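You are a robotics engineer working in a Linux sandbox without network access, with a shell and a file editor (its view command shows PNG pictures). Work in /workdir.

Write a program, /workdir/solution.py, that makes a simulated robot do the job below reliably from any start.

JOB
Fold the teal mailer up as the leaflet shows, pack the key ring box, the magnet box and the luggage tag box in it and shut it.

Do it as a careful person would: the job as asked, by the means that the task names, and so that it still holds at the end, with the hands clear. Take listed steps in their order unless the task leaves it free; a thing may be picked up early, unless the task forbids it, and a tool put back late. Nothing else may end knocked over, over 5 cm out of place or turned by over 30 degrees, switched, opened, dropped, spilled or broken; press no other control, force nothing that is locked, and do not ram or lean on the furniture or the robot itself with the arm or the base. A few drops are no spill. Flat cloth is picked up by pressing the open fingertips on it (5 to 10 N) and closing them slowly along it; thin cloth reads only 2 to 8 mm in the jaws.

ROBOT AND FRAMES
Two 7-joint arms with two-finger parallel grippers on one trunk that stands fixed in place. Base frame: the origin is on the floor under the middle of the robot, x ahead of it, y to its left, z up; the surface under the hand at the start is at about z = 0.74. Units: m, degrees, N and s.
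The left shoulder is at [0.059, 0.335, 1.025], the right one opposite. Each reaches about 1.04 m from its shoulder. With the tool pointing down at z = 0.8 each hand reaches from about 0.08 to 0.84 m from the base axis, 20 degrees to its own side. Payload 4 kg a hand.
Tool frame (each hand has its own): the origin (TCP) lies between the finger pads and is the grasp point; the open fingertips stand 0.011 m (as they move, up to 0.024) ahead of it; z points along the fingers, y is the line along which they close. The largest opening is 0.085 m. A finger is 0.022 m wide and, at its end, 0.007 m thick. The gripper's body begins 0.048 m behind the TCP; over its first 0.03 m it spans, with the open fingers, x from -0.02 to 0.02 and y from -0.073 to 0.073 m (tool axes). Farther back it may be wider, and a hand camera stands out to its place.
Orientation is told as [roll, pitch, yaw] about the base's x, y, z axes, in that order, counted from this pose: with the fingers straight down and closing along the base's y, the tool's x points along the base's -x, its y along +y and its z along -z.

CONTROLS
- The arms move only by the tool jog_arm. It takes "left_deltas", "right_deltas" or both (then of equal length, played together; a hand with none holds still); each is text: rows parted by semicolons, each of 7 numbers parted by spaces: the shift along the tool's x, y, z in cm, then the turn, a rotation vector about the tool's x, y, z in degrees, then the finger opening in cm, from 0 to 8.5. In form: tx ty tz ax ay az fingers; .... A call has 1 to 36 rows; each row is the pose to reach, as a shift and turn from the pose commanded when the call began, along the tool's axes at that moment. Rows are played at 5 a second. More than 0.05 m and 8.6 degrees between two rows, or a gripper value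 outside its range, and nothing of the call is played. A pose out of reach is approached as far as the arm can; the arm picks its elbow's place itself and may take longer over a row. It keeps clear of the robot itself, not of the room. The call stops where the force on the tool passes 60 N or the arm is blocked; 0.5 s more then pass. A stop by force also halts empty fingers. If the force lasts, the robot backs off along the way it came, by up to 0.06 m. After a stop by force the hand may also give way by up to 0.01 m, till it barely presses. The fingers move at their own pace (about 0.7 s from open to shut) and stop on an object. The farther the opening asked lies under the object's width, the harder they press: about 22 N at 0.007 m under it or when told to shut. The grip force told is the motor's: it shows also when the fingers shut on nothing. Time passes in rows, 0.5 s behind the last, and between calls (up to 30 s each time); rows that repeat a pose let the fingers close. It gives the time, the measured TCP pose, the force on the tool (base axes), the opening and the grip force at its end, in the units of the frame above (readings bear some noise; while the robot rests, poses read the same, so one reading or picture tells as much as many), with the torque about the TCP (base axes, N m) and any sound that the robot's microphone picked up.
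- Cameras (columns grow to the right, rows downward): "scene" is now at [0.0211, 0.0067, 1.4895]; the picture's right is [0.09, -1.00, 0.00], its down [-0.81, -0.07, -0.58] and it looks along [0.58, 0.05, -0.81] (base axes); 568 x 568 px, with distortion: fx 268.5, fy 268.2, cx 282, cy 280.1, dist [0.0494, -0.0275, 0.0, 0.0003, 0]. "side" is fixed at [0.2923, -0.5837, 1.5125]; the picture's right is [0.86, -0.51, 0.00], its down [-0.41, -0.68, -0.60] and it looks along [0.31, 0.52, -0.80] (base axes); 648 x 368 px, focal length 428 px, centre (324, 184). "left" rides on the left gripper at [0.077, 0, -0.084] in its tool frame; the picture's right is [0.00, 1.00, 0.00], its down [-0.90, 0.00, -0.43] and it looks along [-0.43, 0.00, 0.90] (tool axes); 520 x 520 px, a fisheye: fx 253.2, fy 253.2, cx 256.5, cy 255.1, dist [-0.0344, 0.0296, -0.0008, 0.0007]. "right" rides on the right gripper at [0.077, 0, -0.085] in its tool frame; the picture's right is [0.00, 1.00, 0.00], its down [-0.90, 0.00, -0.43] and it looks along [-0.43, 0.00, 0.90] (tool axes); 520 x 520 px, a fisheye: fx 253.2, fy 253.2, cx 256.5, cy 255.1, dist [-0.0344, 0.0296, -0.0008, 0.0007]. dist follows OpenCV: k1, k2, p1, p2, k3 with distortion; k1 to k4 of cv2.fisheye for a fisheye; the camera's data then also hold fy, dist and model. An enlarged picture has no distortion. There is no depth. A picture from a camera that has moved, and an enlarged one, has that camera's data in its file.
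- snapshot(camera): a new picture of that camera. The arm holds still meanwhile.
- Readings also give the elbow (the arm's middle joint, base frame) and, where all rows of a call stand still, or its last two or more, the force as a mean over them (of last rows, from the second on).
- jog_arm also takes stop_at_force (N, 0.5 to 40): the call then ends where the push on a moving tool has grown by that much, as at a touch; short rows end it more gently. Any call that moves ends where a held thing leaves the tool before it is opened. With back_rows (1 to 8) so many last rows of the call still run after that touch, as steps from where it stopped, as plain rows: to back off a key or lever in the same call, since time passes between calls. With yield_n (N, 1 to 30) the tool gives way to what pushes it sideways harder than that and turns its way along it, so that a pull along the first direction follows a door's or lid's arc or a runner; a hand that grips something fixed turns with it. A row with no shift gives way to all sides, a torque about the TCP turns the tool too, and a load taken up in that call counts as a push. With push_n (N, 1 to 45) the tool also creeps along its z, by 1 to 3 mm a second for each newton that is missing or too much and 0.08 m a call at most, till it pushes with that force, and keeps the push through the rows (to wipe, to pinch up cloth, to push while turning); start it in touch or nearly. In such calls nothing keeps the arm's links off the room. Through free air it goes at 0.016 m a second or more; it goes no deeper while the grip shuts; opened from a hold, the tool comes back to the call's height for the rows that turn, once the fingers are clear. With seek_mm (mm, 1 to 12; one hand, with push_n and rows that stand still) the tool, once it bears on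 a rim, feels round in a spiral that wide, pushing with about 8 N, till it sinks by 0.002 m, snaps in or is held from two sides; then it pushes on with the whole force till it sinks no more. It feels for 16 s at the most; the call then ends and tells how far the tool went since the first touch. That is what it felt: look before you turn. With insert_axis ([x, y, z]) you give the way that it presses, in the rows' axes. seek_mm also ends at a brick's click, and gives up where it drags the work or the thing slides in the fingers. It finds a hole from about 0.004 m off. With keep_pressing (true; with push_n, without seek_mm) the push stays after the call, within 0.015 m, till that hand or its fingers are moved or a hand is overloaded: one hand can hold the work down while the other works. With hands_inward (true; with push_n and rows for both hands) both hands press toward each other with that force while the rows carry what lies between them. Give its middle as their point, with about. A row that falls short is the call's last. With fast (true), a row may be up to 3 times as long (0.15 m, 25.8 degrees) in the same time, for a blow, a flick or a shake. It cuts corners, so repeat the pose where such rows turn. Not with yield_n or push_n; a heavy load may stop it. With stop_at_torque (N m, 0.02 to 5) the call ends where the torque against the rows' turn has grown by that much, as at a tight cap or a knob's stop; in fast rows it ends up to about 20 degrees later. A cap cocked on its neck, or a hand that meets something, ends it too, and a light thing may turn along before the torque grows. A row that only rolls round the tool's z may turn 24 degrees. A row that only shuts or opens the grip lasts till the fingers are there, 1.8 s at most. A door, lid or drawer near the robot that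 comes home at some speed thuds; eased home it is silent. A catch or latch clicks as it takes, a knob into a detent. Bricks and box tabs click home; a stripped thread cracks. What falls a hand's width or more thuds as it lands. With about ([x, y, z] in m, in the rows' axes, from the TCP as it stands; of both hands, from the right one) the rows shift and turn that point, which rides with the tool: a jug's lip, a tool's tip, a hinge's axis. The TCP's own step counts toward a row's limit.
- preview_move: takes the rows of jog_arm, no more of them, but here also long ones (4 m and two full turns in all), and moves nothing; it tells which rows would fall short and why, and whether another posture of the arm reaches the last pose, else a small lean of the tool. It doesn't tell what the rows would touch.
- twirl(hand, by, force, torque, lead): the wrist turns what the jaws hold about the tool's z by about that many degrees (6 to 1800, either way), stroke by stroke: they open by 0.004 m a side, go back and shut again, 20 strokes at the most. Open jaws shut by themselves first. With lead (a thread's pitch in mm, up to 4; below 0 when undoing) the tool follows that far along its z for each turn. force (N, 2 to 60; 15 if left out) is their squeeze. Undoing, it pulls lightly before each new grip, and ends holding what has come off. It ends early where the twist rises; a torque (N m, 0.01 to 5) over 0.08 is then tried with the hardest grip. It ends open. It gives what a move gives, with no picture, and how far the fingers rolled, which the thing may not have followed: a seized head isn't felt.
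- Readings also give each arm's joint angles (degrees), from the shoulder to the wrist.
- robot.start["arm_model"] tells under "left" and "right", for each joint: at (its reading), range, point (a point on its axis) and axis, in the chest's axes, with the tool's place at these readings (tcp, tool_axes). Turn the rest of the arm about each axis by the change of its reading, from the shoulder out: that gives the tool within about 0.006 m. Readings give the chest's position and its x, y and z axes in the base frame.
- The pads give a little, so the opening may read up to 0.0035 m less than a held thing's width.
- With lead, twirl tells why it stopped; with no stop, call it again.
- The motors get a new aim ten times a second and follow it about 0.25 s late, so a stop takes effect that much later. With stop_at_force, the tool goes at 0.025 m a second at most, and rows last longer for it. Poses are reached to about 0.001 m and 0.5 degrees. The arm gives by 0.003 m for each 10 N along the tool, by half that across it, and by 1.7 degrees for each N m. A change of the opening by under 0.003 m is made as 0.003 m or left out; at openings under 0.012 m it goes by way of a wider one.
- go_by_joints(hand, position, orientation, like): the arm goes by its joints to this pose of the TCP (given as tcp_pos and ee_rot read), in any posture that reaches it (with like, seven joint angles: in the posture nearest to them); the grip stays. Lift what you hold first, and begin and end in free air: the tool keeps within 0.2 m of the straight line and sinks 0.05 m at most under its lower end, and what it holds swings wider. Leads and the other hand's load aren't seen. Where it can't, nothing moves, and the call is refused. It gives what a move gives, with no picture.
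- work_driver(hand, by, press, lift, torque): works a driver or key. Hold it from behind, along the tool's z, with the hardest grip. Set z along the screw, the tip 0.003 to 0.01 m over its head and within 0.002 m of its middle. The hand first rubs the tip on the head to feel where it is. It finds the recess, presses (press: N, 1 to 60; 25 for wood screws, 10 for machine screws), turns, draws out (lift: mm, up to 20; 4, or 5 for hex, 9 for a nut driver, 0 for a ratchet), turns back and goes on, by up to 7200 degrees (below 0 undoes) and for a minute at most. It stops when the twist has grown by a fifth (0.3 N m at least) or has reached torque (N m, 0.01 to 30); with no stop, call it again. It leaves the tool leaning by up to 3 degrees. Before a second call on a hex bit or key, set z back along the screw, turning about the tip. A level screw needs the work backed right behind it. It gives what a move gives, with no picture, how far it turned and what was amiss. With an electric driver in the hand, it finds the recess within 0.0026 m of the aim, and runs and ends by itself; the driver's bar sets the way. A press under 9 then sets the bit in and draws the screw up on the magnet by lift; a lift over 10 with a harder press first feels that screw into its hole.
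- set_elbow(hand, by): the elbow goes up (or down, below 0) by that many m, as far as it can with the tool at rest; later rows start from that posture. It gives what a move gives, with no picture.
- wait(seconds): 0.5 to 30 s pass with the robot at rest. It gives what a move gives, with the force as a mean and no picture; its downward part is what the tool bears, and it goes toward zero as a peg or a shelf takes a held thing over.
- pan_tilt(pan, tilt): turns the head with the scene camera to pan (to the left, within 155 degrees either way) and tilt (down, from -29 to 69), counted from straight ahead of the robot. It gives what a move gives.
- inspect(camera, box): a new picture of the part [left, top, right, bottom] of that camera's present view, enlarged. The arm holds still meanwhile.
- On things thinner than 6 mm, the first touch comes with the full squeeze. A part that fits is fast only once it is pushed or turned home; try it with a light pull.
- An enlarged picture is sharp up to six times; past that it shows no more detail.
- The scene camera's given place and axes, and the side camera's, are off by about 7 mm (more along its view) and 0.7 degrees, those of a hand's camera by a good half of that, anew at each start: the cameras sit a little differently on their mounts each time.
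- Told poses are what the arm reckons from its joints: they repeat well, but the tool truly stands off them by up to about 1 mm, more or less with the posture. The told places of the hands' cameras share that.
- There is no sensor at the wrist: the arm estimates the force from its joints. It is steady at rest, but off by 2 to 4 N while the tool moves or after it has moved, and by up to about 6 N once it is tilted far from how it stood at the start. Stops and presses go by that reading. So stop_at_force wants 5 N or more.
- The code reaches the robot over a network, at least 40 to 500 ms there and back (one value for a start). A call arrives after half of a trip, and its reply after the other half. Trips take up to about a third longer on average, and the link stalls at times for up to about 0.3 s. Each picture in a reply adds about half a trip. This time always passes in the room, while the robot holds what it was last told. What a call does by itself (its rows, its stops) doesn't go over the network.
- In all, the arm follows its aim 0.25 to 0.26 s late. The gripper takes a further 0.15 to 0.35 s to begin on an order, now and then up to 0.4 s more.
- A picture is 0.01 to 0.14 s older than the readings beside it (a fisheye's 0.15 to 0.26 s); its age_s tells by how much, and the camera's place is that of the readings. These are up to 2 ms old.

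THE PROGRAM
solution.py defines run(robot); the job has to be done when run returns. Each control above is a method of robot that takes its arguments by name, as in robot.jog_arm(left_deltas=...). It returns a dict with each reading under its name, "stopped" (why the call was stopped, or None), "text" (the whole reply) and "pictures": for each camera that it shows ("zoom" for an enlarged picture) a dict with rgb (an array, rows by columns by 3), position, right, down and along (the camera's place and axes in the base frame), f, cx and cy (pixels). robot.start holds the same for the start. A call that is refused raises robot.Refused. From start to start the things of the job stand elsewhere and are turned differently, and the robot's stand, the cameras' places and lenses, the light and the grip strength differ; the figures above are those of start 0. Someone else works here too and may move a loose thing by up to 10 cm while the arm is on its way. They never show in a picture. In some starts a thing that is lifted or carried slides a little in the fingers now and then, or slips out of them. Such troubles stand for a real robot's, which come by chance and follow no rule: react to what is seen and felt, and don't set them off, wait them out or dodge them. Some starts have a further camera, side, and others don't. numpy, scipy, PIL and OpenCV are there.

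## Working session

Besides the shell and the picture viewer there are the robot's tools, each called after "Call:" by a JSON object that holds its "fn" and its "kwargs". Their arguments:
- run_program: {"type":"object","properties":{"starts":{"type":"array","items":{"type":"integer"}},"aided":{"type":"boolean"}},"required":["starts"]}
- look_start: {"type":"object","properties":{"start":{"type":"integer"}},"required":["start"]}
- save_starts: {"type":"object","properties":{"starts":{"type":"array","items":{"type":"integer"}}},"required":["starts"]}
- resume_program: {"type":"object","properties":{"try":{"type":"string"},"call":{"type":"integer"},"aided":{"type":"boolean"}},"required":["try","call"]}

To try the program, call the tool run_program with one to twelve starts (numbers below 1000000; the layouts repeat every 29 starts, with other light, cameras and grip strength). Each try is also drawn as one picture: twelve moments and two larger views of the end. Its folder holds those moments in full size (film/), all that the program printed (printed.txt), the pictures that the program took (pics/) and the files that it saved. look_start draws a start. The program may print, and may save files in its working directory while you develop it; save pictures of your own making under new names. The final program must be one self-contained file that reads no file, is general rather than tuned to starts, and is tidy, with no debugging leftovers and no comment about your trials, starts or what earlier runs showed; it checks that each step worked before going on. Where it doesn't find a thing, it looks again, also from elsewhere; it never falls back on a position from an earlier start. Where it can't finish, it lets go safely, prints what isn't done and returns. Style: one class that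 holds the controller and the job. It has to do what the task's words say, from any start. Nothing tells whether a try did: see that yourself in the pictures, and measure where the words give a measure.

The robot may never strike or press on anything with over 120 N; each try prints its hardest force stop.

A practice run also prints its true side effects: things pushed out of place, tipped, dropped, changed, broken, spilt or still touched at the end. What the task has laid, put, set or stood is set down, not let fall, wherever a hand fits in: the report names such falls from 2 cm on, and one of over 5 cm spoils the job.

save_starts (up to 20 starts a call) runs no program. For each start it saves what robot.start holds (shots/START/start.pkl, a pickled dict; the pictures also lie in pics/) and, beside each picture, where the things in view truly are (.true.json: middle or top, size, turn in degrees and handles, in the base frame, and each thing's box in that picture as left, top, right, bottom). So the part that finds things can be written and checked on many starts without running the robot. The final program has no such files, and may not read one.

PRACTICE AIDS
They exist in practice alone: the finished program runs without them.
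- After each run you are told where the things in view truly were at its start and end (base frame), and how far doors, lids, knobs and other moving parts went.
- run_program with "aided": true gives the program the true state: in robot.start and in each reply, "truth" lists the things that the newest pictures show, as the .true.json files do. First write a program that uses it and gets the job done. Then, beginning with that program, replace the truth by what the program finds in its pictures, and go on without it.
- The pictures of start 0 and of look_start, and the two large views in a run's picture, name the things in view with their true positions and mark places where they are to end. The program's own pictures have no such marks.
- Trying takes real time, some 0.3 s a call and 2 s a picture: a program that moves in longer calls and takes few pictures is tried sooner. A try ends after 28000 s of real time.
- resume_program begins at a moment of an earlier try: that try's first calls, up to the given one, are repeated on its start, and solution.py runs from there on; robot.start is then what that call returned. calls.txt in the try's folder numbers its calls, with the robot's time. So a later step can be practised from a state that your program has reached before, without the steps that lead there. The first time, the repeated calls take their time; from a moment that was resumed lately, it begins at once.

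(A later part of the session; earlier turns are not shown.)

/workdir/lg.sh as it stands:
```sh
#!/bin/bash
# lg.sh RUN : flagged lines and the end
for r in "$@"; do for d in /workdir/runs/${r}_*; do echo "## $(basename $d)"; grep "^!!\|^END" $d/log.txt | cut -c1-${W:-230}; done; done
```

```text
truly, parts that move: teal mailer left lid wing turns from 90 (shut) to 0 (open) degrees: 0 at the start, 0 to 154.1 on the way, 89.7 at the end; teal mailer tuck flap turns from 90 (shut) to 0 (open) degrees: -0 at the start, -0.4 to 132 on the way, 88.3 at the end; teal mailer right wall top turns from 90 (shut) to 0 (open) degrees: -0 at the start, -0 to 94.7 on the way, 94.2 at the end; teal mailer right outer wall turns from 90 (shut) to 0 (open) degrees: -0 at the start, -0 to 90.4 on the way, 89.6 at the end; teal mailer right inner wall turns from 90 (shut) to 0 (open) degrees: -0 at the start, -0 to 109.7 on the way, 85.2 at the end; teal mailer left back ear turns from 90 (shut) to 0 (open) degrees: 0 at the start, -45.6 to 152.9 on the way, 89.5 at the end; teal mailer lid turns from 90 (shut) to 0 (open) degrees: -0 at the start, -37.7 to 91.5 on the way, 91.3 at the end; teal mailer right back ear turns from 90 (shut) to 0 (open) degrees: 0 at the start, -45.6 to 146.9 on the way, 89.5 at the end

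start 35: the program ran to its end; ended at 1308 s after 535 calls; force stops 0; side effects: none; picture: runs/059_start35/film.png
truly, at the start (base frame, m): teal mailer middle [0.429, 0.141, 0.741], turned -45.0 degrees; key ring box middle [0.484, 0.471, 0.748], turned -88.0 degrees; teal mailer inside top [0.432, 0.144, 0.743], turned -45.0 degrees; magnet box middle [0.372, -0.152, 0.748], turned 33.0 degrees; luggage tag box middle [0.286, 0.432, 0.748], turned 11.0 degrees; teal mailer front wall middle [0.37, 0.082, 0.741], turned to 0.0 degrees (shut 90.0, open 0.0); teal mailer right front ear middle [0.454, 0.0, 0.741], turned to -0.0 degrees (shut 90.0, open 0.0); teal mailer right outer wall middle [0.521, 0.049, 0.741], turned to -0.0 degrees (shut 90.0, open 0.0); teal mailer left front ear middle [0.288, 0.166, 0.741], turned to -0.0 degrees (shut 90.0, open 0.0); teal mailer right wall top middle [0.545, 0.024, 0.741], turned to -0.0 degrees (shut 90.0, open 0.0); teal mailer right inner wall middle [0.569, 0.0, 0.741], turned to -0.0 degrees (shut 90.0, open 0.0); teal mailer back wall middle [0.488, 0.199, 0.741], turned to -0.0 degrees (shut 90.0, open 0.0); teal mailer left lid wing middle [0.468, 0.335, 0.741], turned to 0.0 degrees (shut 90.0, open 0.0); teal mailer left outer wall middle [0.337, 0.233, 0.741], turned to -0.0 degrees (shut 90.0, open 0.0); teal mailer right back ear middle [0.57, 0.115, 0.741], turned to 0.0 degrees (shut 90.0, open 0.0); teal mailer tuck flap middle [0.6, 0.312, 0.741], turned to -0.0 degrees (shut 90.0, open 0.0)
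truly, at the end (base frame, m): teal mailer middle [0.476, -0.053, 0.741], turned -89.0 degrees; key ring box middle [0.482, -0.052, 0.751], turned -89.0 degrees; teal mailer inside top [0.48, -0.053, 0.743], turned -89.0 degrees; magnet box middle [0.48, -0.051, 0.767], turned 91.0 degrees; luggage tag box middle [0.483, -0.052, 0.783], turned -89.0 degrees; teal mailer right wall top middle [0.476, -0.148, 0.804], turned to 94.6 degrees (shut 90.0, open 0.0); teal mailer right front ear middle [0.447, -0.148, 0.772], turned to 89.4 degrees (shut 90.0, open 0.0); teal mailer right outer wall middle [0.477, -0.151, 0.773], turned to 89.6 degrees (shut 90.0, open 0.0); teal mailer right lid wing middle [0.478, -0.139, 0.779], turned to 90.8 degrees (shut 90.0, open 0.0); teal mailer right inner wall middle [0.476, -0.144, 0.773], turned to 84.7 degrees (shut 90.0, open 0.0); teal mailer right back ear middle [0.505, -0.147, 0.771], turned to 89.5 degrees (shut 90.0, open 0.0); teal mailer lid middle [0.476, -0.053, 0.802], turned to 91.3 degrees (shut 90.0, open 0.0); teal mailer left wall top middle [0.475, 0.043, 0.804], turned to 94.0 degrees (shut 90.0, open 0.0); teal mailer front wall middle [0.424, -0.053, 0.773], turned to 89.2 degrees (shut 90.0, open 0.0); teal mailer tuck flap middle [0.427, -0.053, 0.772], turned to 88.3 degrees (shut 90.0, open 0.0); teal mailer left front ear middle [0.446, 0.042, 0.772], turned to 89.4 degrees (shut 90.0, open 0.0)
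truly, parts that move: teal mailer front wall turns from 90 (shut) to 0 (open) degrees: 0 at the start, 0 to 154.6 on the way, 89.2 at the end; teal mailer right front ear turns from 90 (shut) to 0 (open) degrees: -0 at the start, -51.7 to 151.9 on the way, 89.4 at the end; teal mailer right outer wall turns from 90 (shut) to 0 (open) degrees: -0 at the start, -0 to 90 on the way, 89.6 at the end; teal mailer left front ear turns from 90 (shut) to 0 (open) degrees: -0 at the start, -51.7 to 151.6 on the way, 89.4 at the end; teal mailer right wall top turns from 90 (shut) to 0 (open) degrees: -0 at the start, -0 to 95.1 on the way, 94.6 at the end; teal mailer right inner wall turns from 90 (shut) to 0 (open) degrees: -0 at the start, -0 to 109.7 on the way, 84.7 at the end; teal mailer back wall turns from 90 (shut) to 0 (open) degrees: -0 at the start, -0 to 150.3 on the way, 91.2 at the end; teal mailer left lid wing turns from 90 (shut) to 0 (open) degrees: 0 at the start, 0 to 153.1 on the way, 89 at the end

start 36: the program ran to its end; ended at 1214 s after 563 calls; force stops 0; side effects: none; picture: runs/059_start36/film.png
truly, at the start (base frame, m): teal mailer middle [0.525, 0.054, 0.741], turned 119.0 degrees; key ring box middle [0.353, 0.455, 0.748], turned 94.0 degrees; teal mailer inside top [0.521, 0.052, 0.743], turned 119.0 degrees; magnet box middle [0.386, -0.23, 0.748], turned -1.0 degrees; luggage tag box middle [0.445, 0.332, 0.748], turned -98.0 degrees; teal mailer lid middle [0.381, -0.025, 0.741], turned to -0.0 degrees (shut 90.0, open 0.0); teal mailer tuck flap middle [0.313, -0.063, 0.741], turned to -0.0 degrees (shut 90.0, open 0.0); teal mailer back wall middle [0.452, 0.014, 0.741], turned to -0.0 degrees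 (shut 90.0, open 0.0); teal mailer right lid wing middle [0.327, 0.071, 0.741], turned to 0.0 degrees (shut 90.0, open 0.0); teal mailer left lid wing middle [0.434, -0.122, 0.741], turned to 0.0 degrees (shut 90.0, open 0.0); teal mailer right back ear middle [0.396, 0.118, 0.741], turned to 0.0 degrees (shut 90.0, open 0.0); teal mailer right inner wall middle [0.428, 0.228, 0.741], turned to -0.0 degrees (shut 90.0, open 0.0); teal mailer left back ear middle [0.51, -0.088, 0.741], turned to 0.0 degrees (shut 90.0, open 0.0); teal mailer right front ear middle [0.539, 0.197, 0.741], turned to -0.0 degrees (shut 90.0, open 0.0); teal mailer right wall top middle [0.445, 0.198, 0.741], turned to -0.0 degrees (shut 90.0, open 0.0); teal mailer right outer wall middle [0.462, 0.168, 0.741], turned to -0.0 degrees (shut 90.0, open 0.0)
truly, at the end (base frame, m): teal mailer middle [0.502, -0.052, 0.741], turned -89.0 degrees; key ring box middle [0.504, -0.052, 0.751], turned 91.0 degrees; teal mailer inside top [0.506, -0.052, 0.743], turned -89.0 degrees; magnet box middle [0.509, -0.052, 0.767], turned 91.0 degrees; luggage tag box middle [0.507, -0.052, 0.783], turned 92.0 degrees; teal mailer right wall top middle [0.504, -0.147, 0.804], turned to 93.7 degrees (shut 90.0, open 0.0); teal mailer right front ear middle [0.475, -0.148, 0.772], turned to 89.4 degrees (shut 90.0, open 0.0); teal mailer right outer wall middle [0.504, -0.151, 0.773], turned to 89.6 degrees (shut 90.0, open 0.0); teal mailer right lid wing middle [0.505, -0.139, 0.779], turned to 89.2 degrees (shut 90.0, open 0.0); teal mailer right inner wall middle [0.504, -0.143, 0.773], turned to 85.6 degrees (shut 90.0, open 0.0); teal mailer right back ear middle [0.532, -0.146, 0.771], turned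 to 89.5 degrees (shut 90.0, open 0.0); teal mailer lid middle [0.502, -0.052, 0.802], turned to 91.3 degrees (shut 90.0, open 0.0); teal mailer left wall top middle [0.5, 0.043, 0.804], turned to 93.7 degrees (shut 90.0, open 0.0); teal mailer front wall middle [0.45, -0.053, 0.773], turned to 89.2 degrees (shut 90.0, open 0.0); teal mailer tuck flap middle [0.453, -0.053, 0.772], turned to 88.3 degrees (shut 90.0, open 0.0); teal mailer left front ear middle [0.471, 0.042, 0.772], turned to 89.4 degrees (shut 90.0, open 0.0)
truly, parts that move: teal mailer lid turns from 90 (shut) to 0 (open) degrees: -0 at the start, -38.3 to 91.5 on the way, 91.3 at the end; teal mailer tuck flap turns from 90 (shut) to 0 (open) degrees: -0 at the start, -0 to 132.6 on the way, 88.3 at the end; teal mailer back wall turns from 90 (shut) to 0 (open) degrees: -0 at the start, -0 to 152.6 on the way, 91.2 at the end; teal mailer right lid wing turns from 90 (shut) to 0 (open) degrees: 0 at the start, 0 to 151.4 on the way, 89.2 at the end; teal mailer left lid wing turns from 90 (shut) to 0 (open) degrees: 0 at the start, 0 to 150.4 on the way, 89 at the end; teal mailer right back ear turns from 90 (shut) to 0 (open) degrees: 0 at the start, -45.1 to 150.9 on the way, 89.5 at the end; teal mailer right inner wall turns from 90 (shut) to 0 (open) degrees: -0 at the start, -0 to 109.2 on the way, 85.6 at the end; teal mailer left back ear turns from 90 (shut) to 0 (open) degrees: 0 at the start, -45.1 to 149.9 on the way, 89.5 at the end

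start 38: the program ran to its end; ended at 1153 s after 525 calls; force stops 0; side effects: none; picture: runs/059_start38/film.png
truly, at the start (base frame, m): teal mailer middle [0.54, 0.046, 0.741], turned 1.0 degrees; key ring box middle [0.409, 0.373, 0.748], turned -13.0 degrees; teal mailer inside top [0.54, 0.05, 0.743], turned 1.0 degrees; magnet box middle [0.349, -0.164, 0.748], turned -35.0 degrees; luggage tag box middle [0.546, 0.456, 0.748], turned -87.0 degrees; teal mailer left front ear middle [0.423, -0.037, 0.741], turned to -0.0 degrees (shut 90.0, open 0.0); teal mailer front wall middle [0.541, -0.037, 0.741], turned to 0.0 degrees (shut 90.0, open 0.0); teal mailer left outer wall middle [0.41, 0.045, 0.741], turned to -0.0 degrees (shut 90.0, open 0.0); teal mailer left wall top middle [0.375, 0.044, 0.741], turned to -0.0 degrees (shut 90.0, open 0.0); teal mailer tuck flap middle [0.537, 0.288, 0.741], turned to -0.0 degrees (shut 90.0, open 0.0); teal mailer left inner wall middle [0.341, 0.044, 0.741], turned to -0.0 degrees (shut 90.0, open 0.0); teal mailer left back ear middle [0.422, 0.126, 0.741], turned to 0.0 degrees (shut 90.0, open 0.0); teal mailer lid middle [0.538, 0.211, 0.741], turned to -0.0 degrees (shut 90.0, open 0.0); teal mailer back wall middle [0.539, 0.129, 0.741], turned to -0.0 degrees (shut 90.0, open 0.0); teal mailer right front ear middle [0.658, -0.034, 0.741], turned to -0.0 degrees (shut 90.0, open 0.0); teal mailer right lid wing middle [0.648, 0.212, 0.741], turned to 0.0 degrees (shut 90.0, open 0.0)
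truly, at the end (base frame, m): teal mailer middle [0.506, -0.051, 0.741], turned -89.0 degrees; key ring box middle [0.511, -0.051, 0.751], turned -88.0 degrees; teal mailer inside top [0.51, -0.051, 0.743], turned -89.0 degrees; magnet box middle [0.512, -0.052, 0.767], turned 92.0 degrees; luggage tag box middle [0.51, -0.051, 0.783], turned -88.0 degrees; teal mailer right wall top middle [0.508, -0.146, 0.804], turned to 93.4 degrees (shut 90.0, open 0.0); teal mailer right front ear middle [0.479, -0.147, 0.772], turned to 89.4 degrees (shut 90.0, open 0.0); teal mailer right outer wall middle [0.508, -0.15, 0.773], turned to 89.6 degrees (shut 90.0, open 0.0); teal mailer right lid wing middle [0.509, -0.139, 0.779], turned to 89.0 degrees (shut 90.0, open 0.0); teal mailer right inner wall middle [0.508, -0.143, 0.773], turned to 85.9 degrees (shut 90.0, open 0.0); teal mailer right back ear middle [0.536, -0.146, 0.771], turned to 89.5 degrees (shut 90.0, open 0.0); teal mailer lid middle [0.506, -0.051, 0.802], turned to 91.3 degrees (shut 90.0, open 0.0); teal mailer left wall top middle [0.503, 0.044, 0.804], turned to 94.0 degrees (shut 90.0, open 0.0); teal mailer front wall middle [0.454, -0.052, 0.773], turned to 89.2 degrees (shut 90.0, open 0.0); teal mailer tuck flap middle [0.457, -0.052, 0.772], turned to 88.3 degrees (shut 90.0, open 0.0); teal mailer left front ear middle [0.474, 0.043, 0.772], turned to 89.4 degrees (shut 90.0, open 0.0)
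truly, parts that move: teal mailer left front ear turns from 90 (shut) to 0 (open) degrees: -0 at the start, -43.3 to 151.6 on the way, 89.4 at the end; teal mailer front wall turns from 90 (shut) to 0 (open) degrees: 0 at the start, 0 to 152.3 on the way, 89.2 at the end; teal mailer left outer wall turns from 90 (shut) to 0 (open) degrees: -0 at the start, -0.7 to 90.4 on the way, 89.6 at the end; teal mailer left wall top turns from 90 (shut) to 0 (open) degrees: -0 at the start, -0.6 to 99.1 on the way, 94 at the end; teal mailer tuck flap turns from 90 (shut) to 0 (open) degrees: -0 at the start, -0.1 to 131.7 on the way, 88.3 at the end; teal mailer left inner wall turns from 90 (shut) to 0 (open) degrees: -0 at the start, -0.1 to 110 on the way, 85.4 at the end; teal mailer left back ear turns from 90 (shut) to 0 (open) degrees: 0 at the start, -27.8 to 147.8 on the way, 89.5 at the end; teal mailer lid turns from 90 (shut) to 0 (open) degrees: -0 at the start, -36.7 to 91.5 on the way, 91.3 at the end

start 39: the program ran to its end; ended at 1066 s after 511 calls; force stops 0; side effects: none; picture: runs/059_start39/film.png
truly, at the start (base frame, m): teal mailer middle [0.297, -0.045, 0.741], turned -98.0 degrees; key ring box middle [0.565, 0.152, 0.748], turned -99.0 degrees; teal mailer inside top [0.301, -0.046, 0.743], turned -98.0 degrees; magnet box middle [0.537, -0.365, 0.748], turned -167.0 degrees; luggage tag box middle [0.436, 0.388, 0.748], turned 78.0 degrees; teal mailer left lid wing middle [0.476, 0.039, 0.741], turned to 0.0 degrees (shut 90.0, open 0.0); teal mailer left back ear middle [0.395, 0.059, 0.741], turned to 0.0 degrees (shut 90.0, open 0.0); teal mailer left inner wall middle [0.327, 0.151, 0.741], turned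 to -0.0 degrees (shut 90.0, open 0.0); teal mailer left wall top middle [0.322, 0.118, 0.741], turned to -0.0 degrees (shut 90.0, open 0.0); leaflet middle [0.748, -0.003, 0.873], turned -93.0 degrees; teal mailer right lid wing middle [0.443, -0.178, 0.741], turned to 0.0 degrees (shut 90.0, open 0.0); teal mailer left outer wall middle [0.316, 0.083, 0.741], turned to -0.0 degrees (shut 90.0, open 0.0); teal mailer right back ear middle [0.361, -0.173, 0.741], turned to 0.0 degrees (shut 90.0, open 0.0); teal mailer lid middle [0.46, -0.069, 0.741], turned to -0.0 degrees (shut 90.0, open 0.0); teal mailer tuck flap middle [0.537, -0.081, 0.741], turned to -0.0 degrees (shut 90.0, open 0.0); teal mailer back wall middle [0.379, -0.057, 0.741], turned to -0.0 degrees (shut 90.0, open 0.0)
truly, at the end (base frame, m): teal mailer middle [0.47, -0.052, 0.741], turned -91.0 degrees; key ring box middle [0.474, -0.052, 0.751], turned 89.0 degrees; teal mailer inside top [0.474, -0.052, 0.743], turned -91.0 degrees; magnet box middle [0.477, -0.053, 0.767], turned -91.0 degrees; luggage tag box middle [0.476, -0.052, 0.783], turned -91.0 degrees; teal mailer right wall top middle [0.469, -0.147, 0.804], turned to 93.7 degrees (shut 90.0, open 0.0); teal mailer right outer wall middle [0.469, -0.151, 0.773], turned to 89.6 degrees (shut 90.0, open 0.0); teal mailer right lid wing middle [0.47, -0.139, 0.779], turned to 89.2 degrees (shut 90.0, open 0.0); teal mailer right inner wall middle [0.469, -0.144, 0.773], turned to 85.7 degrees (shut 90.0, open 0.0); teal mailer right back ear middle [0.497, -0.148, 0.771], turned to 89.5 degrees (shut 90.0, open 0.0); teal mailer lid middle [0.47, -0.052, 0.802], turned to 91.3 degrees (shut 90.0, open 0.0); teal mailer left wall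 top middle [0.471, 0.043, 0.804], turned to 93.8 degrees (shut 90.0, open 0.0); teal mailer front wall middle [0.418, -0.051, 0.773], turned to 89.2 degrees (shut 90.0, open 0.0); teal mailer tuck flap middle [0.421, -0.051, 0.772], turned to 88.3 degrees (shut 90.0, open 0.0); teal mailer left front ear middle [0.442, 0.043, 0.772], turned to 89.4 degrees (shut 90.0, open 0.0); teal mailer left outer wall middle [0.471, 0.046, 0.773], turned to 89.6 degrees (shut 90.0, open 0.0)
truly, parts that move: teal mailer left lid wing turns from 90 (shut) to 0 (open) degrees: 0 at the start, 0 to 152.1 on the way, 89 at the end; teal mailer left back ear turns from 90 (shut) to 0 (open) degrees: 0 at the start, -47.7 to 148.9 on the way, 89.5 at the end; teal mailer left inner wall turns from 90 (shut) to 0 (open) degrees: -0 at the start, -0.2 to 109 on the way, 85.5 at the end; teal mailer left wall top turns from 90 (shut) to 0 (open) degrees: -0 at the start, -0.6 to 99.2 on the way, 93.8 at the end; teal mailer right lid wing turns from 90 (shut) to 0 (open) degrees: 0 at the start, 0 to 152.4 on the way, 89.2 at the end; teal mailer left outer wall turns from 90 (shut) to 0 (open) degrees: -0 at the start, -0.6 to 90.4 on the way, 89.6 at the end; teal mailer right back ear turns from 90 (shut) to 0 (open) degrees: 0 at the start, -47.7 to 149.3 on the way, 89.5 at the end; teal mailer lid turns from 90 (shut) to 0 (open) degrees: -0 at the start, -38.9 to 91.5 on the way, 91.3 at the end

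start 40: the program ran to its end; ended at 1093 s after 530 calls; force stops 0; side effects: none; picture: runs/059_start40/film.png
truly, at the start (base frame, m): teal mailer middle [0.461, 0.021, 0.741], turned -139.0 degrees; key ring box middle [0.431, 0.217, 0.748], turned 100.0 degrees; teal mailer inside top [0.463, 0.018, 0.743], turned -139.0 degrees; magnet box middle [0.317, -0.347, 0.748], turned -154.0 degrees; luggage tag box middle [0.281, 0.147, 0.748], turned -136.0 degrees; teal mailer right lid wing middle [0.485, -0.175, 0.741], turned to 0.0 degrees (shut 90.0, open 0.0); teal mailer right back ear middle [0.425, -0.117, 0.741], turned to 0.0 degrees (shut 90.0, open 0.0); teal mailer left front ear middle [0.496, 0.16, 0.741], turned to -0.0 degrees (shut 90.0, open 0.0); teal mailer tuck flap middle [0.619, -0.162, 0.741], turned to -0.0 degrees (shut 90.0, open 0.0); teal mailer lid middle [0.568, -0.103, 0.741], turned to -0.0 degrees (shut 90.0, open 0.0); teal mailer left wall top middle [0.585, 0.129, 0.741], turned to -0.0 degrees (shut 90.0, open 0.0); teal mailer left outer wall middle [0.559, 0.106, 0.741], turned to -0.0 degrees (shut 90.0, open 0.0); teal mailer left inner wall middle [0.611, 0.151, 0.741], turned to -0.0 degrees (shut 90.0, open 0.0); teal mailer back wall middle [0.515, -0.042, 0.741], turned to -0.0 degrees (shut 90.0, open 0.0); teal mailer front wall middle [0.406, 0.084, 0.741], turned to 0.0 degrees (shut 90.0, open 0.0); teal mailer right wall top middle [0.336, -0.087, 0.741], turned to -0.0 degrees (shut 90.0, open 0.0)
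truly, at the end (base frame, m): teal mailer middle [0.474, -0.053, 0.741], turned -89.0 degrees; key ring box middle [0.479, -0.052, 0.751], turned 91.0 degrees; teal mailer inside top [0.478, -0.053, 0.743], turned -89.0 degrees; magnet box middle [0.478, -0.052, 0.767], turned -89.0 degrees; luggage tag box middle [0.477, -0.052, 0.783], turned 90.0 degrees; teal mailer right wall top middle [0.475, -0.148, 0.804], turned to 94.7 degrees (shut 90.0, open 0.0); teal mailer right front ear middle [0.445, -0.148, 0.772], turned to 89.5 degrees (shut 90.0, open 0.0); teal mailer right outer wall middle [0.475, -0.151, 0.773], turned to 89.6 degrees (shut 90.0, open 0.0); teal mailer right lid wing middle [0.476, -0.14, 0.779], turned to 89.0 degrees (shut 90.0, open 0.0); teal mailer right inner wall middle [0.475, -0.144, 0.773], turned to 84.7 degrees (shut 90.0, open 0.0); teal mailer right back ear middle [0.503, -0.148, 0.771], turned to 89.5 degrees (shut 90.0, open 0.0); teal mailer lid middle [0.474, -0.053, 0.802], turned to 91.3 degrees (shut 90.0, open 0.0); teal mailer left wall top middle [0.473, 0.042, 0.804], turned to 93.5 degrees (shut 90.0, open 0.0); teal mailer front wall middle [0.422, -0.053, 0.773], turned to 89.2 degrees (shut 90.0, open 0.0); teal mailer tuck flap middle [0.425, -0.053, 0.772], turned to 88.3 degrees (shut 90.0, open 0.0); teal mailer left front ear middle [0.444, 0.042, 0.772], turned to 89.4 degrees (shut 90.0, open 0.0)
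truly, parts that move: teal mailer right lid wing turns from 90 (shut) to 0 (open) degrees: 0 at the start, 0 to 153.2 on the way, 89 at the end; teal mailer right back ear turns from 90 (shut) to 0 (open) degrees: 0 at the start, -48 to 149.9 on the way, 89.5 at the end; teal mailer left front ear turns from 90 (shut) to 0 (open) degrees: -0 at the start, -48.8 to 154.4 on the way, 89.4 at the end; teal mailer tuck flap turns from 90 (shut) to 0 (open) degrees: -0 at the start, -0.3 to 132.2 on the way, 88.3 at the end; teal mailer lid turns from 90 (shut) to 0 (open) degrees: -0 at the start, -38.1 to 91.5 on the way, 91.3 at the end; teal mailer left wall top turns from 90 (shut) to 0 (open) degrees: -0 at the start, -0.6 to 98.4 on the way, 93.5 at the end; teal mailer left outer wall turns from 90 (shut) to 0 (open) degrees: -0 at the start, -0.2 to 90.4 on the way, 89.6 at the end; teal mailer left inner wall turns from 90 (shut) to 0 (open) degrees: -0 at the start, -0.1 to 109.9 on the way, 85.9 at the end

start 41: the program ran to its end; ended at 870 s after 388 calls; force stops 0; side effects: none; picture: runs/059_start41/film.png
truly, at the start (base frame, m): teal mailer middle [0.323, 0.006, 0.741], turned -105.0 degrees; key ring box middle [0.27, 0.241, 0.748], turned 58.0 degrees; teal mailer inside top [0.327, 0.005, 0.743], turned -105.0 degrees; magnet box middle [0.506, -0.343, 0.748], turned 104.0 degrees; luggage tag box middle [0.419, 0.384, 0.748], turned -60.0 degrees; teal mailer right lid wing middle [0.452, -0.144, 0.741], turned to 0.0 degrees (shut 90.0, open 0.0); teal mailer right back ear middle [0.37, -0.129, 0.741], turned to 0.0 degrees (shut 90.0, open 0.0); teal mailer left inner wall middle [0.376, 0.198, 0.741],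 turned to -0.0 degrees (shut 90.0, open 0.0); teal mailer left wall top middle [0.367, 0.165, 0.741], turned to -0.0 degrees (shut 90.0, open 0.0); teal mailer lid middle [0.482, -0.038, 0.741], turned to -0.0 degrees (shut 90.0, open 0.0); teal mailer right outer wall middle [0.289, -0.119, 0.741], turned to -0.0 degrees (shut 90.0, open 0.0); teal mailer back wall middle [0.403, -0.016, 0.741], turned to -0.0 degrees (shut 90.0, open 0.0); teal mailer right wall top middle [0.279, -0.153, 0.741], turned to -0.0 degrees (shut 90.0, open 0.0); teal mailer right inner wall middle [0.27, -0.186, 0.741], turned to -0.0 degrees (shut 90.0, open 0.0); teal mailer tuck flap middle [0.557, -0.058, 0.741], turned to -0.0 degrees (shut 90.0, open 0.0); teal mailer left outer wall middle [0.357, 0.131, 0.741], turned to -0.0 degrees (shut 90.0, open 0.0)
truly, at the end (base frame, m): teal mailer middle [0.469, -0.052, 0.741], turned -90.0 degrees; key ring box middle [0.28, 0.367, 0.748], turned 0.0 degrees; teal mailer inside top [0.473, -0.052, 0.743], turned -90.0 degrees; magnet box middle [0.513, -0.416, 0.748], turned -180.0 degrees; luggage tag box middle [0.419, 0.384, 0.748], turned -60.0 degrees; teal mailer right lid wing middle [0.521, -0.162, 0.854], turned to 0.0 degrees (shut 90.0, open 0.0); teal mailer right wall top middle [0.469, -0.147, 0.804], turned to 94.7 degrees (shut 90.0, open 0.0); teal mailer tuck flap middle [0.52, -0.052, 0.932], turned to 1.1 degrees (shut 90.0, open 0.0); teal mailer right front ear middle [0.44, -0.147, 0.772], turned to 89.4 degrees (shut 90.0, open 0.0); teal mailer right outer wall middle [0.469, -0.151, 0.773], turned to 89.6 degrees (shut 90.0, open 0.0); teal mailer right inner wall middle [0.469, -0.144, 0.773], turned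 to 84.6 degrees (shut 90.0, open 0.0); teal mailer right back ear middle [0.498, -0.147, 0.772], turned to 89.4 degrees (shut 90.0, open 0.0); teal mailer left lid wing middle [0.521, 0.058, 0.854], turned to 0.1 degrees (shut 90.0, open 0.0); teal mailer lid middle [0.521, -0.052, 0.854], turned to 0.7 degrees (shut 90.0, open 0.0); teal mailer left wall top middle [0.469, 0.043, 0.804], turned to 94.2 degrees (shut 90.0, open 0.0); teal mailer front wall middle [0.417, -0.052, 0.773], turned to 89.3 degrees (shut 90.0, open 0.0)
truly, parts that move: teal mailer right lid wing turns from 90 (shut) to 0 (open) degrees: 0 at the start, 0 to 0.1 on the way, 0 at the end; teal mailer right back ear turns from 90 (shut) to 0 (open) degrees: 0 at the start, -45.5 to 146.5 on the way, 89.4 at the end; teal mailer left inner wall turns from 90 (shut) to 0 (open) degrees: -0 at the start, -0.2 to 109.5 on the way, 85.1 at the end; teal mailer left wall top turns from 90 (shut) to 0 (open) degrees: -0 at the start, -0.6 to 99.2 on the way, 94.2 at the end; teal mailer lid turns from 90 (shut) to 0 (open) degrees: -0 at the start, -0.3 to 8.9 on the way, 0.7 at the end; teal mailer right outer wall turns from 90 (shut) to 0 (open) degrees: -0 at the start, -0 to 90.2 on the way, 89.6 at the end; teal mailer back wall turns from 90 (shut) to 0 (open) degrees: -0 at the start, -0 to 152.7 on the way, 89.4 at the end; teal mailer right wall top turns from 90 (shut) to 0 (open) degrees: -0 at the start, -0 to 95 on the way, 94.7 at the end
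gave up 22

start 43: the program ran to its end; ended at 1122 s after 520 calls; force stops 0; side effects: none; picture: runs/059_start43/film.png
truly, at the start (base frame, m): teal mailer middle [0.436, 0.109, 0.741], turned 165.0 degrees; key ring box middle [0.413, 0.448, 0.748], turned 12.0 degrees; teal mailer inside top [0.435, 0.105, 0.743], turned 165.0 degrees; magnet box middle [0.288, -0.256, 0.748], turned 82.0 degrees; luggage tag box middle [0.535, 0.386, 0.748], turned -14.0 degrees; teal mailer lid middle [0.394, -0.05, 0.741], turned to -0.0 degrees (shut 90.0, open 0.0); teal mailer back wall middle [0.415, 0.029, 0.741], turned to -0.0 degrees (shut 90.0, open 0.0); teal mailer right lid wing middle [0.287, -0.021, 0.741], turned to 0.0 degrees (shut 90.0, open 0.0); teal mailer right back ear middle [0.301, 0.061, 0.741], turned to 0.0 degrees (shut 90.0, open 0.0); teal mailer tuck flap middle [0.374, -0.125, 0.741], turned to -0.0 degrees (shut 90.0, open 0.0); teal mailer left lid wing middle [0.5, -0.078, 0.741], turned to 0.0 degrees (shut 90.0, open 0.0); teal mailer left back ear middle [0.529, 0.0, 0.741], turned to 0.0 degrees (shut 90.0, open 0.0); teal mailer right outer wall middle [0.31, 0.143, 0.741], turned to -0.0 degrees (shut 90.0, open 0.0); teal mailer right wall top middle [0.277, 0.151, 0.741], turned to -0.0 degrees (shut 90.0, open 0.0); teal mailer left outer wall middle [0.562, 0.076, 0.741], turned to -0.0 degrees (shut 90.0, open 0.0); teal mailer front wall middle [0.457, 0.189, 0.741], turned to 0.0 degrees (shut 90.0, open 0.0)
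truly, at the end (base frame, m): teal mailer middle [0.47, -0.052, 0.741], turned -92.0 degrees; key ring box middle [0.475, -0.053, 0.751], turned -92.0 degrees; teal mailer inside top [0.474, -0.052, 0.743], turned -92.0 degrees; magnet box middle [0.474, -0.051, 0.767], turned 88.0 degrees; luggage tag box middle [0.474, -0.054, 0.783], turned -92.0 degrees; teal mailer right wall top middle [0.466, -0.147, 0.804], turned to 92.4 degrees (shut 90.0, open 0.0); teal mailer right front ear middle [0.437, -0.146, 0.772], turned to 89.4 degrees (shut 90.0, open 0.0); teal mailer right outer wall middle [0.466, -0.15, 0.773], turned to 89.6 degrees (shut 90.0, open 0.0); teal mailer right lid wing middle [0.468, -0.139, 0.779], turned to 89.6 degrees (shut 90.0, open 0.0); teal mailer right inner wall middle [0.467, -0.143, 0.774], turned to 86.9 degrees (shut 90.0, open 0.0); teal mailer right back ear middle [0.495, -0.148, 0.771], turned to 89.5 degrees (shut 90.0, open 0.0); teal mailer lid middle [0.47, -0.052, 0.802], turned to 91.3 degrees (shut 90.0, open 0.0); teal mailer left wall top middle [0.473, 0.043, 0.804], turned to 93.8 degrees (shut 90.0, open 0.0); teal mailer front wall middle [0.418, -0.05, 0.773], turned to 89.2 degrees (shut 90.0, open 0.0); teal mailer tuck flap middle [0.421, -0.05, 0.772], turned to 88.3 degrees (shut 90.0, open 0.0); teal mailer left front ear middle [0.444, 0.044, 0.772], turned to 89.4 degrees (shut 90.0, open 0.0)
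truly, parts that move: teal mailer lid turns from 90 (shut) to 0 (open) degrees: -0 at the start, -37.9 to 91.5 on the way, 91.3 at the end; teal mailer back wall turns from 90 (shut) to 0 (open) degrees: -0 at the start, -0 to 152.1 on the way, 91.2 at the end; teal mailer right lid wing turns from 90 (shut) to 0 (open) degrees: 0 at the start, 0 to 153.1 on the way, 89.6 at the end; teal mailer right back ear turns from 90 (shut) to 0 (open) degrees: 0 at the start, -43.1 to 148.5 on the way, 89.5 at the end; teal mailer tuck flap turns from 90 (shut) to 0 (open) degrees: -0 at the start, -0 to 132.6 on the way, 88.3 at the end; teal mailer left lid wing turns from 90 (shut) to 0 (open) degrees: 0 at the start, 0 to 153.2 on the way, 89.1 at the end; teal mailer left back ear turns from 90 (shut) to 0 (open) degrees: 0 at the start, -43.1 to 148.5 on the way, 89.5 at the end; teal mailer right outer wall turns from 90 (shut) to 0 (open) degrees: -0 at the start, -0 to 90.1 on the way, 89.6 at the end

start 44: the program ran to its end; ended at 1281 s after 557 calls; force stops 0; side effects: none; picture: runs/059_start44/film.png
truly, at the start (base frame, m): teal mailer middle [0.46, 0.105, 0.741], turned -75.0 degrees; key ring box middle [0.477, 0.499, 0.748], turned 26.0 degrees; teal mailer inside top [0.464, 0.106, 0.743], turned -75.0 degrees; magnet box middle [0.604, -0.156, 0.748], turned 141.0 degrees; luggage tag box middle [0.553, 0.352, 0.748], turned 59.0 degrees; teal mailer right front ear middle [0.412, -0.03, 0.741], turned to -0.0 degrees (shut 90.0, open 0.0); teal mailer front wall middle [0.381, 0.084, 0.741], turned to 0.0 degrees (shut 90.0, open 0.0); teal mailer right outer wall middle [0.494, -0.021, 0.741], turned to -0.0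 degrees (shut 90.0, open 0.0); teal mailer right wall top middle [0.503, -0.054, 0.741], turned to -0.0 degrees (shut 90.0, open 0.0); teal mailer right inner wall middle [0.512, -0.087, 0.741], turned to -0.0 degrees (shut 90.0, open 0.0); teal mailer right back ear middle [0.57, 0.012, 0.741], turned to 0.0 degrees (shut 90.0, open 0.0); teal mailer left front ear middle [0.351, 0.197, 0.741], turned to -0.0 degrees (shut 90.0, open 0.0); teal mailer back wall middle [0.541, 0.126, 0.741], turned to -0.0 degrees (shut 90.0, open 0.0); teal mailer left outer wall middle [0.427, 0.23, 0.741], turned to -0.0 degrees (shut 90.0, open 0.0); teal mailer left inner wall middle [0.409, 0.297, 0.741], turned to -0.0 degrees (shut 90.0, open 0.0); teal mailer right lid wing middle [0.648, 0.041, 0.741], turned to 0.0 degrees (shut 90.0, open 0.0)
truly, at the end (base frame, m): teal mailer middle [0.499, -0.05, 0.741], turned -91.0 degrees; key ring box middle [0.504, -0.05, 0.751], turned -91.0 degrees; teal mailer inside top [0.503, -0.05, 0.743], turned -91.0 degrees; magnet box middle [0.507, -0.047, 0.767], turned -91.0 degrees; luggage tag box middle [0.506, -0.048, 0.783], turned -91.0 degrees; teal mailer right wall top middle [0.497, -0.145, 0.804], turned to 94.1 degrees (shut 90.0, open 0.0); teal mailer right front ear middle [0.468, -0.144, 0.772], turned to 89.4 degrees (shut 90.0, open 0.0); teal mailer right outer wall middle [0.497, -0.148, 0.773], turned to 89.6 degrees (shut 90.0, open 0.0); teal mailer right lid wing middle [0.499, -0.137, 0.779], turned to 89.0 degrees (shut 90.0, open 0.0); teal mailer right inner wall middle [0.497, -0.141, 0.773], turned to 85.3 degrees (shut 90.0, open 0.0); teal mailer right back ear middle [0.525, -0.145, 0.771], turned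 to 89.5 degrees (shut 90.0, open 0.0); teal mailer lid middle [0.499, -0.05, 0.802], turned to 91.3 degrees (shut 90.0, open 0.0); teal mailer left wall top middle [0.501, 0.046, 0.804], turned to 94.0 degrees (shut 90.0, open 0.0); teal mailer front wall middle [0.447, -0.049, 0.773], turned to 89.2 degrees (shut 90.0, open 0.0); teal mailer tuck flap middle [0.45, -0.049, 0.772], turned to 88.3 degrees (shut 90.0, open 0.0); teal mailer left front ear middle [0.472, 0.046, 0.772], turned to 89.5 degrees (shut 90.0, open 0.0)
truly, parts that move: teal mailer right front ear turns from 90 (shut) to 0 (open) degrees: -0 at the start, -42.5 to 158.7 on the way, 89.4 at the end; teal mailer front wall turns from 90 (shut) to 0 (open) degrees: 0 at the start, 0 to 152.1 on the way, 89.2 at the end; teal mailer right outer wall turns from 90 (shut) to 0 (open) degrees: -0 at the start, -0 to 90.4 on the way, 89.6 at the end; teal mailer right wall top turns from 90 (shut) to 0 (open) degrees: -0 at the start, -0 to 94.9 on the way, 94.1 at the end; teal mailer right inner wall turns from 90 (shut) to 0 (open) degrees: -0 at the start, -0 to 109.3 on the way, 85.3 at the end; teal mailer right back ear turns from 90 (shut) to 0 (open) degrees: 0 at the start, -37.5 to 148.2 on the way, 89.5 at the end; teal mailer left front ear turns from 90 (shut) to 0 (open) degrees: -0 at the start, -42.5 to 154.9 on the way, 89.5 at the end; teal mailer back wall turns from 90 (shut) to 0 (open) degrees: -0 at the start, -0 to 150.6 on the way, 91.2 at the end

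start 45: the program ran to its end; ended at 1080 s after 514 calls; force stops 0; side effects: none; picture: runs/059_start45/film.png
truly, at the start (base frame, m): teal mailer middle [0.427, -0.001, 0.742], turned -110.0 degrees; key ring box middle [0.327, 0.338, 0.748], turned 32.0 degrees; teal mailer inside top [0.431, -0.002, 0.743], turned -110.0 degrees; magnet box middle [0.366, -0.366, 0.748], turned 10.0 degrees; luggage tag box middle [0.63, 0.209, 0.748], turned 90.0 degrees; teal mailer left inner wall middle [0.496, 0.186, 0.742], turned to -0.0 degrees (shut 90.0, open 0.0); teal mailer left wall top middle [0.484, 0.154, 0.742], turned to -0.0 degrees (shut 90.0, open 0.0); teal mailer right back ear middle [0.464, -0.139, 0.742], turned to 0.0 degrees (shut 90.0, open 0.0); teal mailer right outer wall middle [0.383, -0.123, 0.742], turned to -0.0 degrees (shut 90.0, open 0.0); teal mailer right wall top middle [0.371, -0.155, 0.742], turned to -0.0 degrees (shut 90.0, open 0.0); teal mailer left outer wall middle [0.472, 0.122, 0.742], turned to -0.0 degrees (shut 90.0, open 0.0); teal mailer right inner wall middle [0.359, -0.187, 0.742], turned to -0.0 degrees (shut 90.0, open 0.0); teal mailer right lid wing middle [0.544, -0.16, 0.742], turned to 0.0 degrees (shut 90.0, open 0.0); teal mailer left back ear middle [0.544, 0.082, 0.742], turned to 0.0 degrees (shut 90.0, open 0.0); teal mailer left front ear middle [0.391, 0.138, 0.741], turned to -0.0 degrees (shut 90.0, open 0.0); teal mailer back wall middle [0.505, -0.029, 0.742], turned to 0.0 degrees (shut 90.0, open 0.0)
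truly, at the end (base frame, m): teal mailer middle [0.501, -0.051, 0.741], turned -89.0 degrees; key ring box middle [0.504, -0.05, 0.751], turned -89.0 degrees; teal mailer inside top [0.505, -0.051, 0.743], turned -89.0 degrees; magnet box middle [0.503, -0.051, 0.767], turned 91.0 degrees; luggage tag box middle [0.502, -0.051, 0.783], turned -89.0 degrees; teal mailer right wall top middle [0.502, -0.146, 0.804], turned to 94.1 degrees (shut 90.0, open 0.0); teal mailer right front ear middle [0.473, -0.146, 0.772], turned to 89.4 degrees (shut 90.0, open 0.0); teal mailer right outer wall middle [0.502, -0.149, 0.773], turned to 89.6 degrees (shut 90.0, open 0.0); teal mailer right lid wing middle [0.503, -0.138, 0.779], turned to 89.3 degrees (shut 90.0, open 0.0); teal mailer right inner wall middle [0.502, -0.142, 0.773], turned to 85.3 degrees (shut 90.0, open 0.0); teal mailer right back ear middle [0.53, -0.145, 0.771], turned to 89.5 degrees (shut 90.0, open 0.0); teal mailer lid middle [0.501, -0.051, 0.802], turned to 91.3 degrees (shut 90.0, open 0.0); teal mailer left wall top middle [0.499, 0.044, 0.804], turned to 94.0 degrees (shut 90.0, open 0.0); teal mailer front wall middle [0.449, -0.052, 0.773], turned to 89.2 degrees (shut 90.0, open 0.0); teal mailer tuck flap middle [0.452, -0.052, 0.772], turned to 88.3 degrees (shut 90.0, open 0.0); teal mailer left front ear middle [0.469, 0.044, 0.772], turned to 89.6 degrees (shut 90.0, open 0.0)
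truly, parts that move: teal mailer left inner wall turns from 90 (shut) to 0 (open) degrees: -0 at the start, -0.1 to 109.6 on the way, 85.3 at the end; teal mailer left wall top turns from 90 (shut) to 0 (open) degrees: -0 at the start, -0.5 to 98.6 on the way, 94 at the end; teal mailer right back ear turns from 90 (shut) to 0 (open) degrees: 0 at the start, -43 to 147.2 on the way, 89.5 at the end; teal mailer right outer wall turns from 90 (shut) to 0 (open) degrees: -0 at the start, -0 to 90.4 on the way, 89.6 at the end; teal mailer right wall top turns from 90 (shut) to 0 (open) degrees: -0 at the start, -0 to 94.9 on the way, 94.1 at the end; teal mailer left outer wall turns from 90 (shut) to 0 (open) degrees: -0 at the start, -0.6 to 90.4 on the way, 89.6 at the end; teal mailer right inner wall turns from 90 (shut) to 0 (open) degrees: -0 at the start, -0 to 109.5 on the way, 85.3 at the end; teal mailer right lid wing turns from 90 (shut) to 0 (open) degrees: 0 at the start, 0 to 152.9 on the way, 89.3 at the end
```

```bash
cd /workdir; ./lg.sh 059 | cut -c1-230
```

```text
## 059_start32
END bw=91 f=88 fw=89 lbe=90 lfe=90 liw=85 low=90 lwt=94 lw=90 l=91 rbe=89 rfe=89 riw=86 row=90 rwt=94 rw=89 {'krb': [-1, 5, 11, 0, 0], 'mb': [0, 6, 27, 0, 0], 'ltb': [-1, 4, 43, 0, 0]} sim 1275 s real 1972 calls 528
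## 059_start33
!! TROUBLE 423 While trying to pack the magnet box: the magnet box slipped out of the jaws.
!! BOX 433 mb right [ 512. -391. -147.] z 0.748 tilt 0 err None m 0.00
END bw=91 f=88 fw=89 lbe=90 lfe=89 liw=85 low=90 lwt=94 lw=89 l=91 rbe=90 rfe=89 riw=85 row=90 rwt=94 rw=89 {'krb': [0, 6, 11, 1, 0], 'mb': [0, 6, 27, 2, 0], 'ltb': [1, 6, 43, 1, 0]} sim 1134 s real 1736 calls 550
## 059_start34
!! VISION 253 x1 [494.  -50.  -90.1] err [-0.3 -2.4 -0.7] q 0.96 {'rfe': (97, 90)} tilt 0 | bw=81 fw=84 lbe=-22 lfe=-23 rbe=86 rfe=90
!! VISION 369 x1 [497. -51. -91.] err [ 0.8 -3.6 -0.2] q 0.98 {} tilt 0 | bw=89 fw=89 lbe=89 lfe=89 low=39 rbe=89 rfe=89 riw=85 row=90 rwt=94
!! BOX 394 krb scene [601. 315.   0.] z 0.748 tilt 0 err [ 5.1 -2.2 -0.6] m 0.84
!! VISION 523 x1 [507. -52. -93.] err [ 0.7 -3.5 -0.6] q 0.95 {} tilt 0 | bw=90 f=78 fw=90 lbe=90 lfe=90 liw=85 low=90 lwt=94 lw=90 l=-15 rbe=89 rfe=89 riw=85 row=90 rwt=94 rw=88
END bw=91 f=88 fw=89 lbe=90 lfe=89 liw=85 low=90 lwt=94 lw=90 l=91 rbe=90 rfe=89 riw=85 row=90 rwt=94 rw=89 {'krb': [3, 2, 11, 0, 0], 'mb': [3, 3, 27, 0, 0], 'ltb': [4, 3, 43, 0, 0]} sim 1246 s real 1867 calls 541
## 059_start35
!! VISION 340 x1 [462. -51. -90.] err [ 3.7 -0.5  0.6] q 0.96 {} tilt 0 | bw=88 fw=89 lbe=88 lfe=89 low=40 rbe=89 rfe=89 riw=84 row=90 rwt=95
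!! VISION 343 x1 [462. -51. -90.] err [ 3.5 -0.6  0.6] q 0.95 {} tilt 0 | bw=88 fw=89 lbe=88 lfe=89 low=40 rbe=89 rfe=89 riw=84 row=90 rwt=95
!! VISION 347 x1 [462. -51. -90.] err [ 3.5 -0.7  0.6] q 0.98 {} tilt 0 | bw=88 fw=89 lbe=88 lfe=89 low=40 rbe=89 rfe=89 riw=84 row=90 rwt=95
!! VISION 348 x1 [462. -51. -90.] err [ 3.5 -0.6  0.6] q 0.98 {} tilt 0 | bw=88 fw=89 lbe=88 lfe=89 low=40 rbe=89 rfe=89 riw=84 row=90 rwt=95
!! TROUBLE 431 While trying to pack the luggage tag box: the luggage tag box slipped out of the jaws.
!! BOX 441 ltb right [387. 287. -58.] z 0.748 tilt 0 err None m 0.73
END bw=91 f=88 fw=89 lbe=90 lfe=89 liw=85 low=90 lwt=94 lw=89 l=91 rbe=90 rfe=89 riw=85 row=90 rwt=95 rw=91 {'krb': [-1, 6, 11, 0, 0], 'mb': [-2, 4, 27, 0, 0], 'ltb': [-1, 7, 43, 0, 0]} sim 1308 s real 1988 calls 535
## 059_start36
!! BOX 447 mb scene [ 378. -417.    0.] z 0.748 tilt 0 err [ 4.7  2.3 -0.6] m 0.95
END bw=91 f=88 fw=89 lbe=90 lfe=89 liw=86 low=90 lwt=94 lw=89 l=91 rbe=90 rfe=89 riw=86 row=90 rwt=94 rw=89 {'krb': [0, 2, 11, 0, 0], 'mb': [0, 7, 27, 0, 0], 'ltb': [0, 5, 43, 1, 0]} sim 1214 s real 1886 calls 563
## 059_start38
!! BOX 408 mb scene [ 368. -414.    0.] z 0.748 tilt 0 err [ 5.4 -1.9 -0.9] m 0.95
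END bw=91 f=88 fw=89 lbe=90 lfe=89 liw=85 low=90 lwt=94 lw=89 l=91 rbe=90 rfe=89 riw=86 row=90 rwt=93 rw=89 {'krb': [0, 5, 11, 1, 0], 'mb': [1, 6, 27, 1, 0], 'ltb': [0, 4, 43, 1, 0]} sim 1153 s real 1889 calls 525
## 059_start39
END bw=91 f=88 fw=89 lbe=90 lfe=89 liw=86 low=90 lwt=94 lw=89 l=91 rbe=90 rfe=89 riw=86 row=90 rwt=94 rw=89 {'krb': [0, 4, 11, 0, 0], 'mb': [1, 7, 27, 0, 0], 'ltb': [0, 6, 43, 0, 0]} sim 1066 s real 1640 calls 511
## 059_start40
END bw=91 f=88 fw=89 lbe=90 lfe=89 liw=86 low=90 lwt=94 lw=89 l=91 rbe=90 rfe=90 riw=85 row=90 rwt=95 rw=89 {'krb': [-1, 5, 11, 0, 0], 'mb': [-1, 4, 27, 0, 0], 'ltb': [-1, 3, 43, -1, 0]} sim 1093 s real 1826 calls 530
## 059_start41
!! TROUBLE 377 While trying to pack the key ring box: the key ring box is not in the jaws.
!! TROUBLE 382 While trying to pack the key ring box: the key ring box is out of reach.
!! TROUBLE 384 While trying to pack the key ring box: the key ring box is out of reach.
!! TROUBLE 386 While trying to pack the key ring box: the key ring box is out of reach.
!! TROUBLE 388 While trying to pack the key ring box: the key ring box is out of reach.
!! GAVE UP pack the key ring box
END bw=89 fw=89 lbe=89 lfe=89 liw=85 low=90 lwt=94 rbe=89 rfe=89 riw=85 row=90 rwt=95 {'krb': [-419, -189, 8, -90, 0], 'mb': [364, 44, 8, -90, 0], 'ltb': [-436, -50, 8, 30, 0]} sim 862 s real 1366 calls 388
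## 059_start43
END bw=91 f=88 fw=89 lbe=90 lfe=89 liw=86 low=90 lwt=94 lw=89 l=91 rbe=90 rfe=89 riw=87 row=90 rwt=92 rw=90 {'krb': [1, 5, 11, 0, 0], 'mb': [-1, 4, 27, 0, 0], 'ltb': [2, 4, 43, 0, 0]} sim 1122 s real 1735 calls 520
## 059_start44
!! TROUBLE 46 While trying to set the magnet box aside: the magnet box slipped out of the jaws.
!! TROUBLE 156 While trying to crease the front wall: the finger lost the edge.
END bw=91 f=88 fw=89 lbe=90 lfe=90 liw=85 low=90 lwt=94 lw=90 l=91 rbe=90 rfe=89 riw=85 row=90 rwt=94 rw=89 {'krb': [0, 5, 11, 0, 0], 'mb': [-3, 8, 27, 0, 0], 'ltb': [-2, 7, 43, 0, 0]} sim 1281 s real 2023 calls 557
## 059_start45
END bw=91 f=88 fw=89 lbe=90 lfe=90 liw=85 low=90 lwt=94 lw=89 l=91 rbe=90 rfe=89 riw=85 row=90 rwt=94 rw=89 {'krb': [-1, 3, 11, 0, 0], 'mb': [0, 2, 27, 0, 0], 'ltb': [0, 1, 43, 0, 0]} sim 1080 s real 1762 calls 514
```

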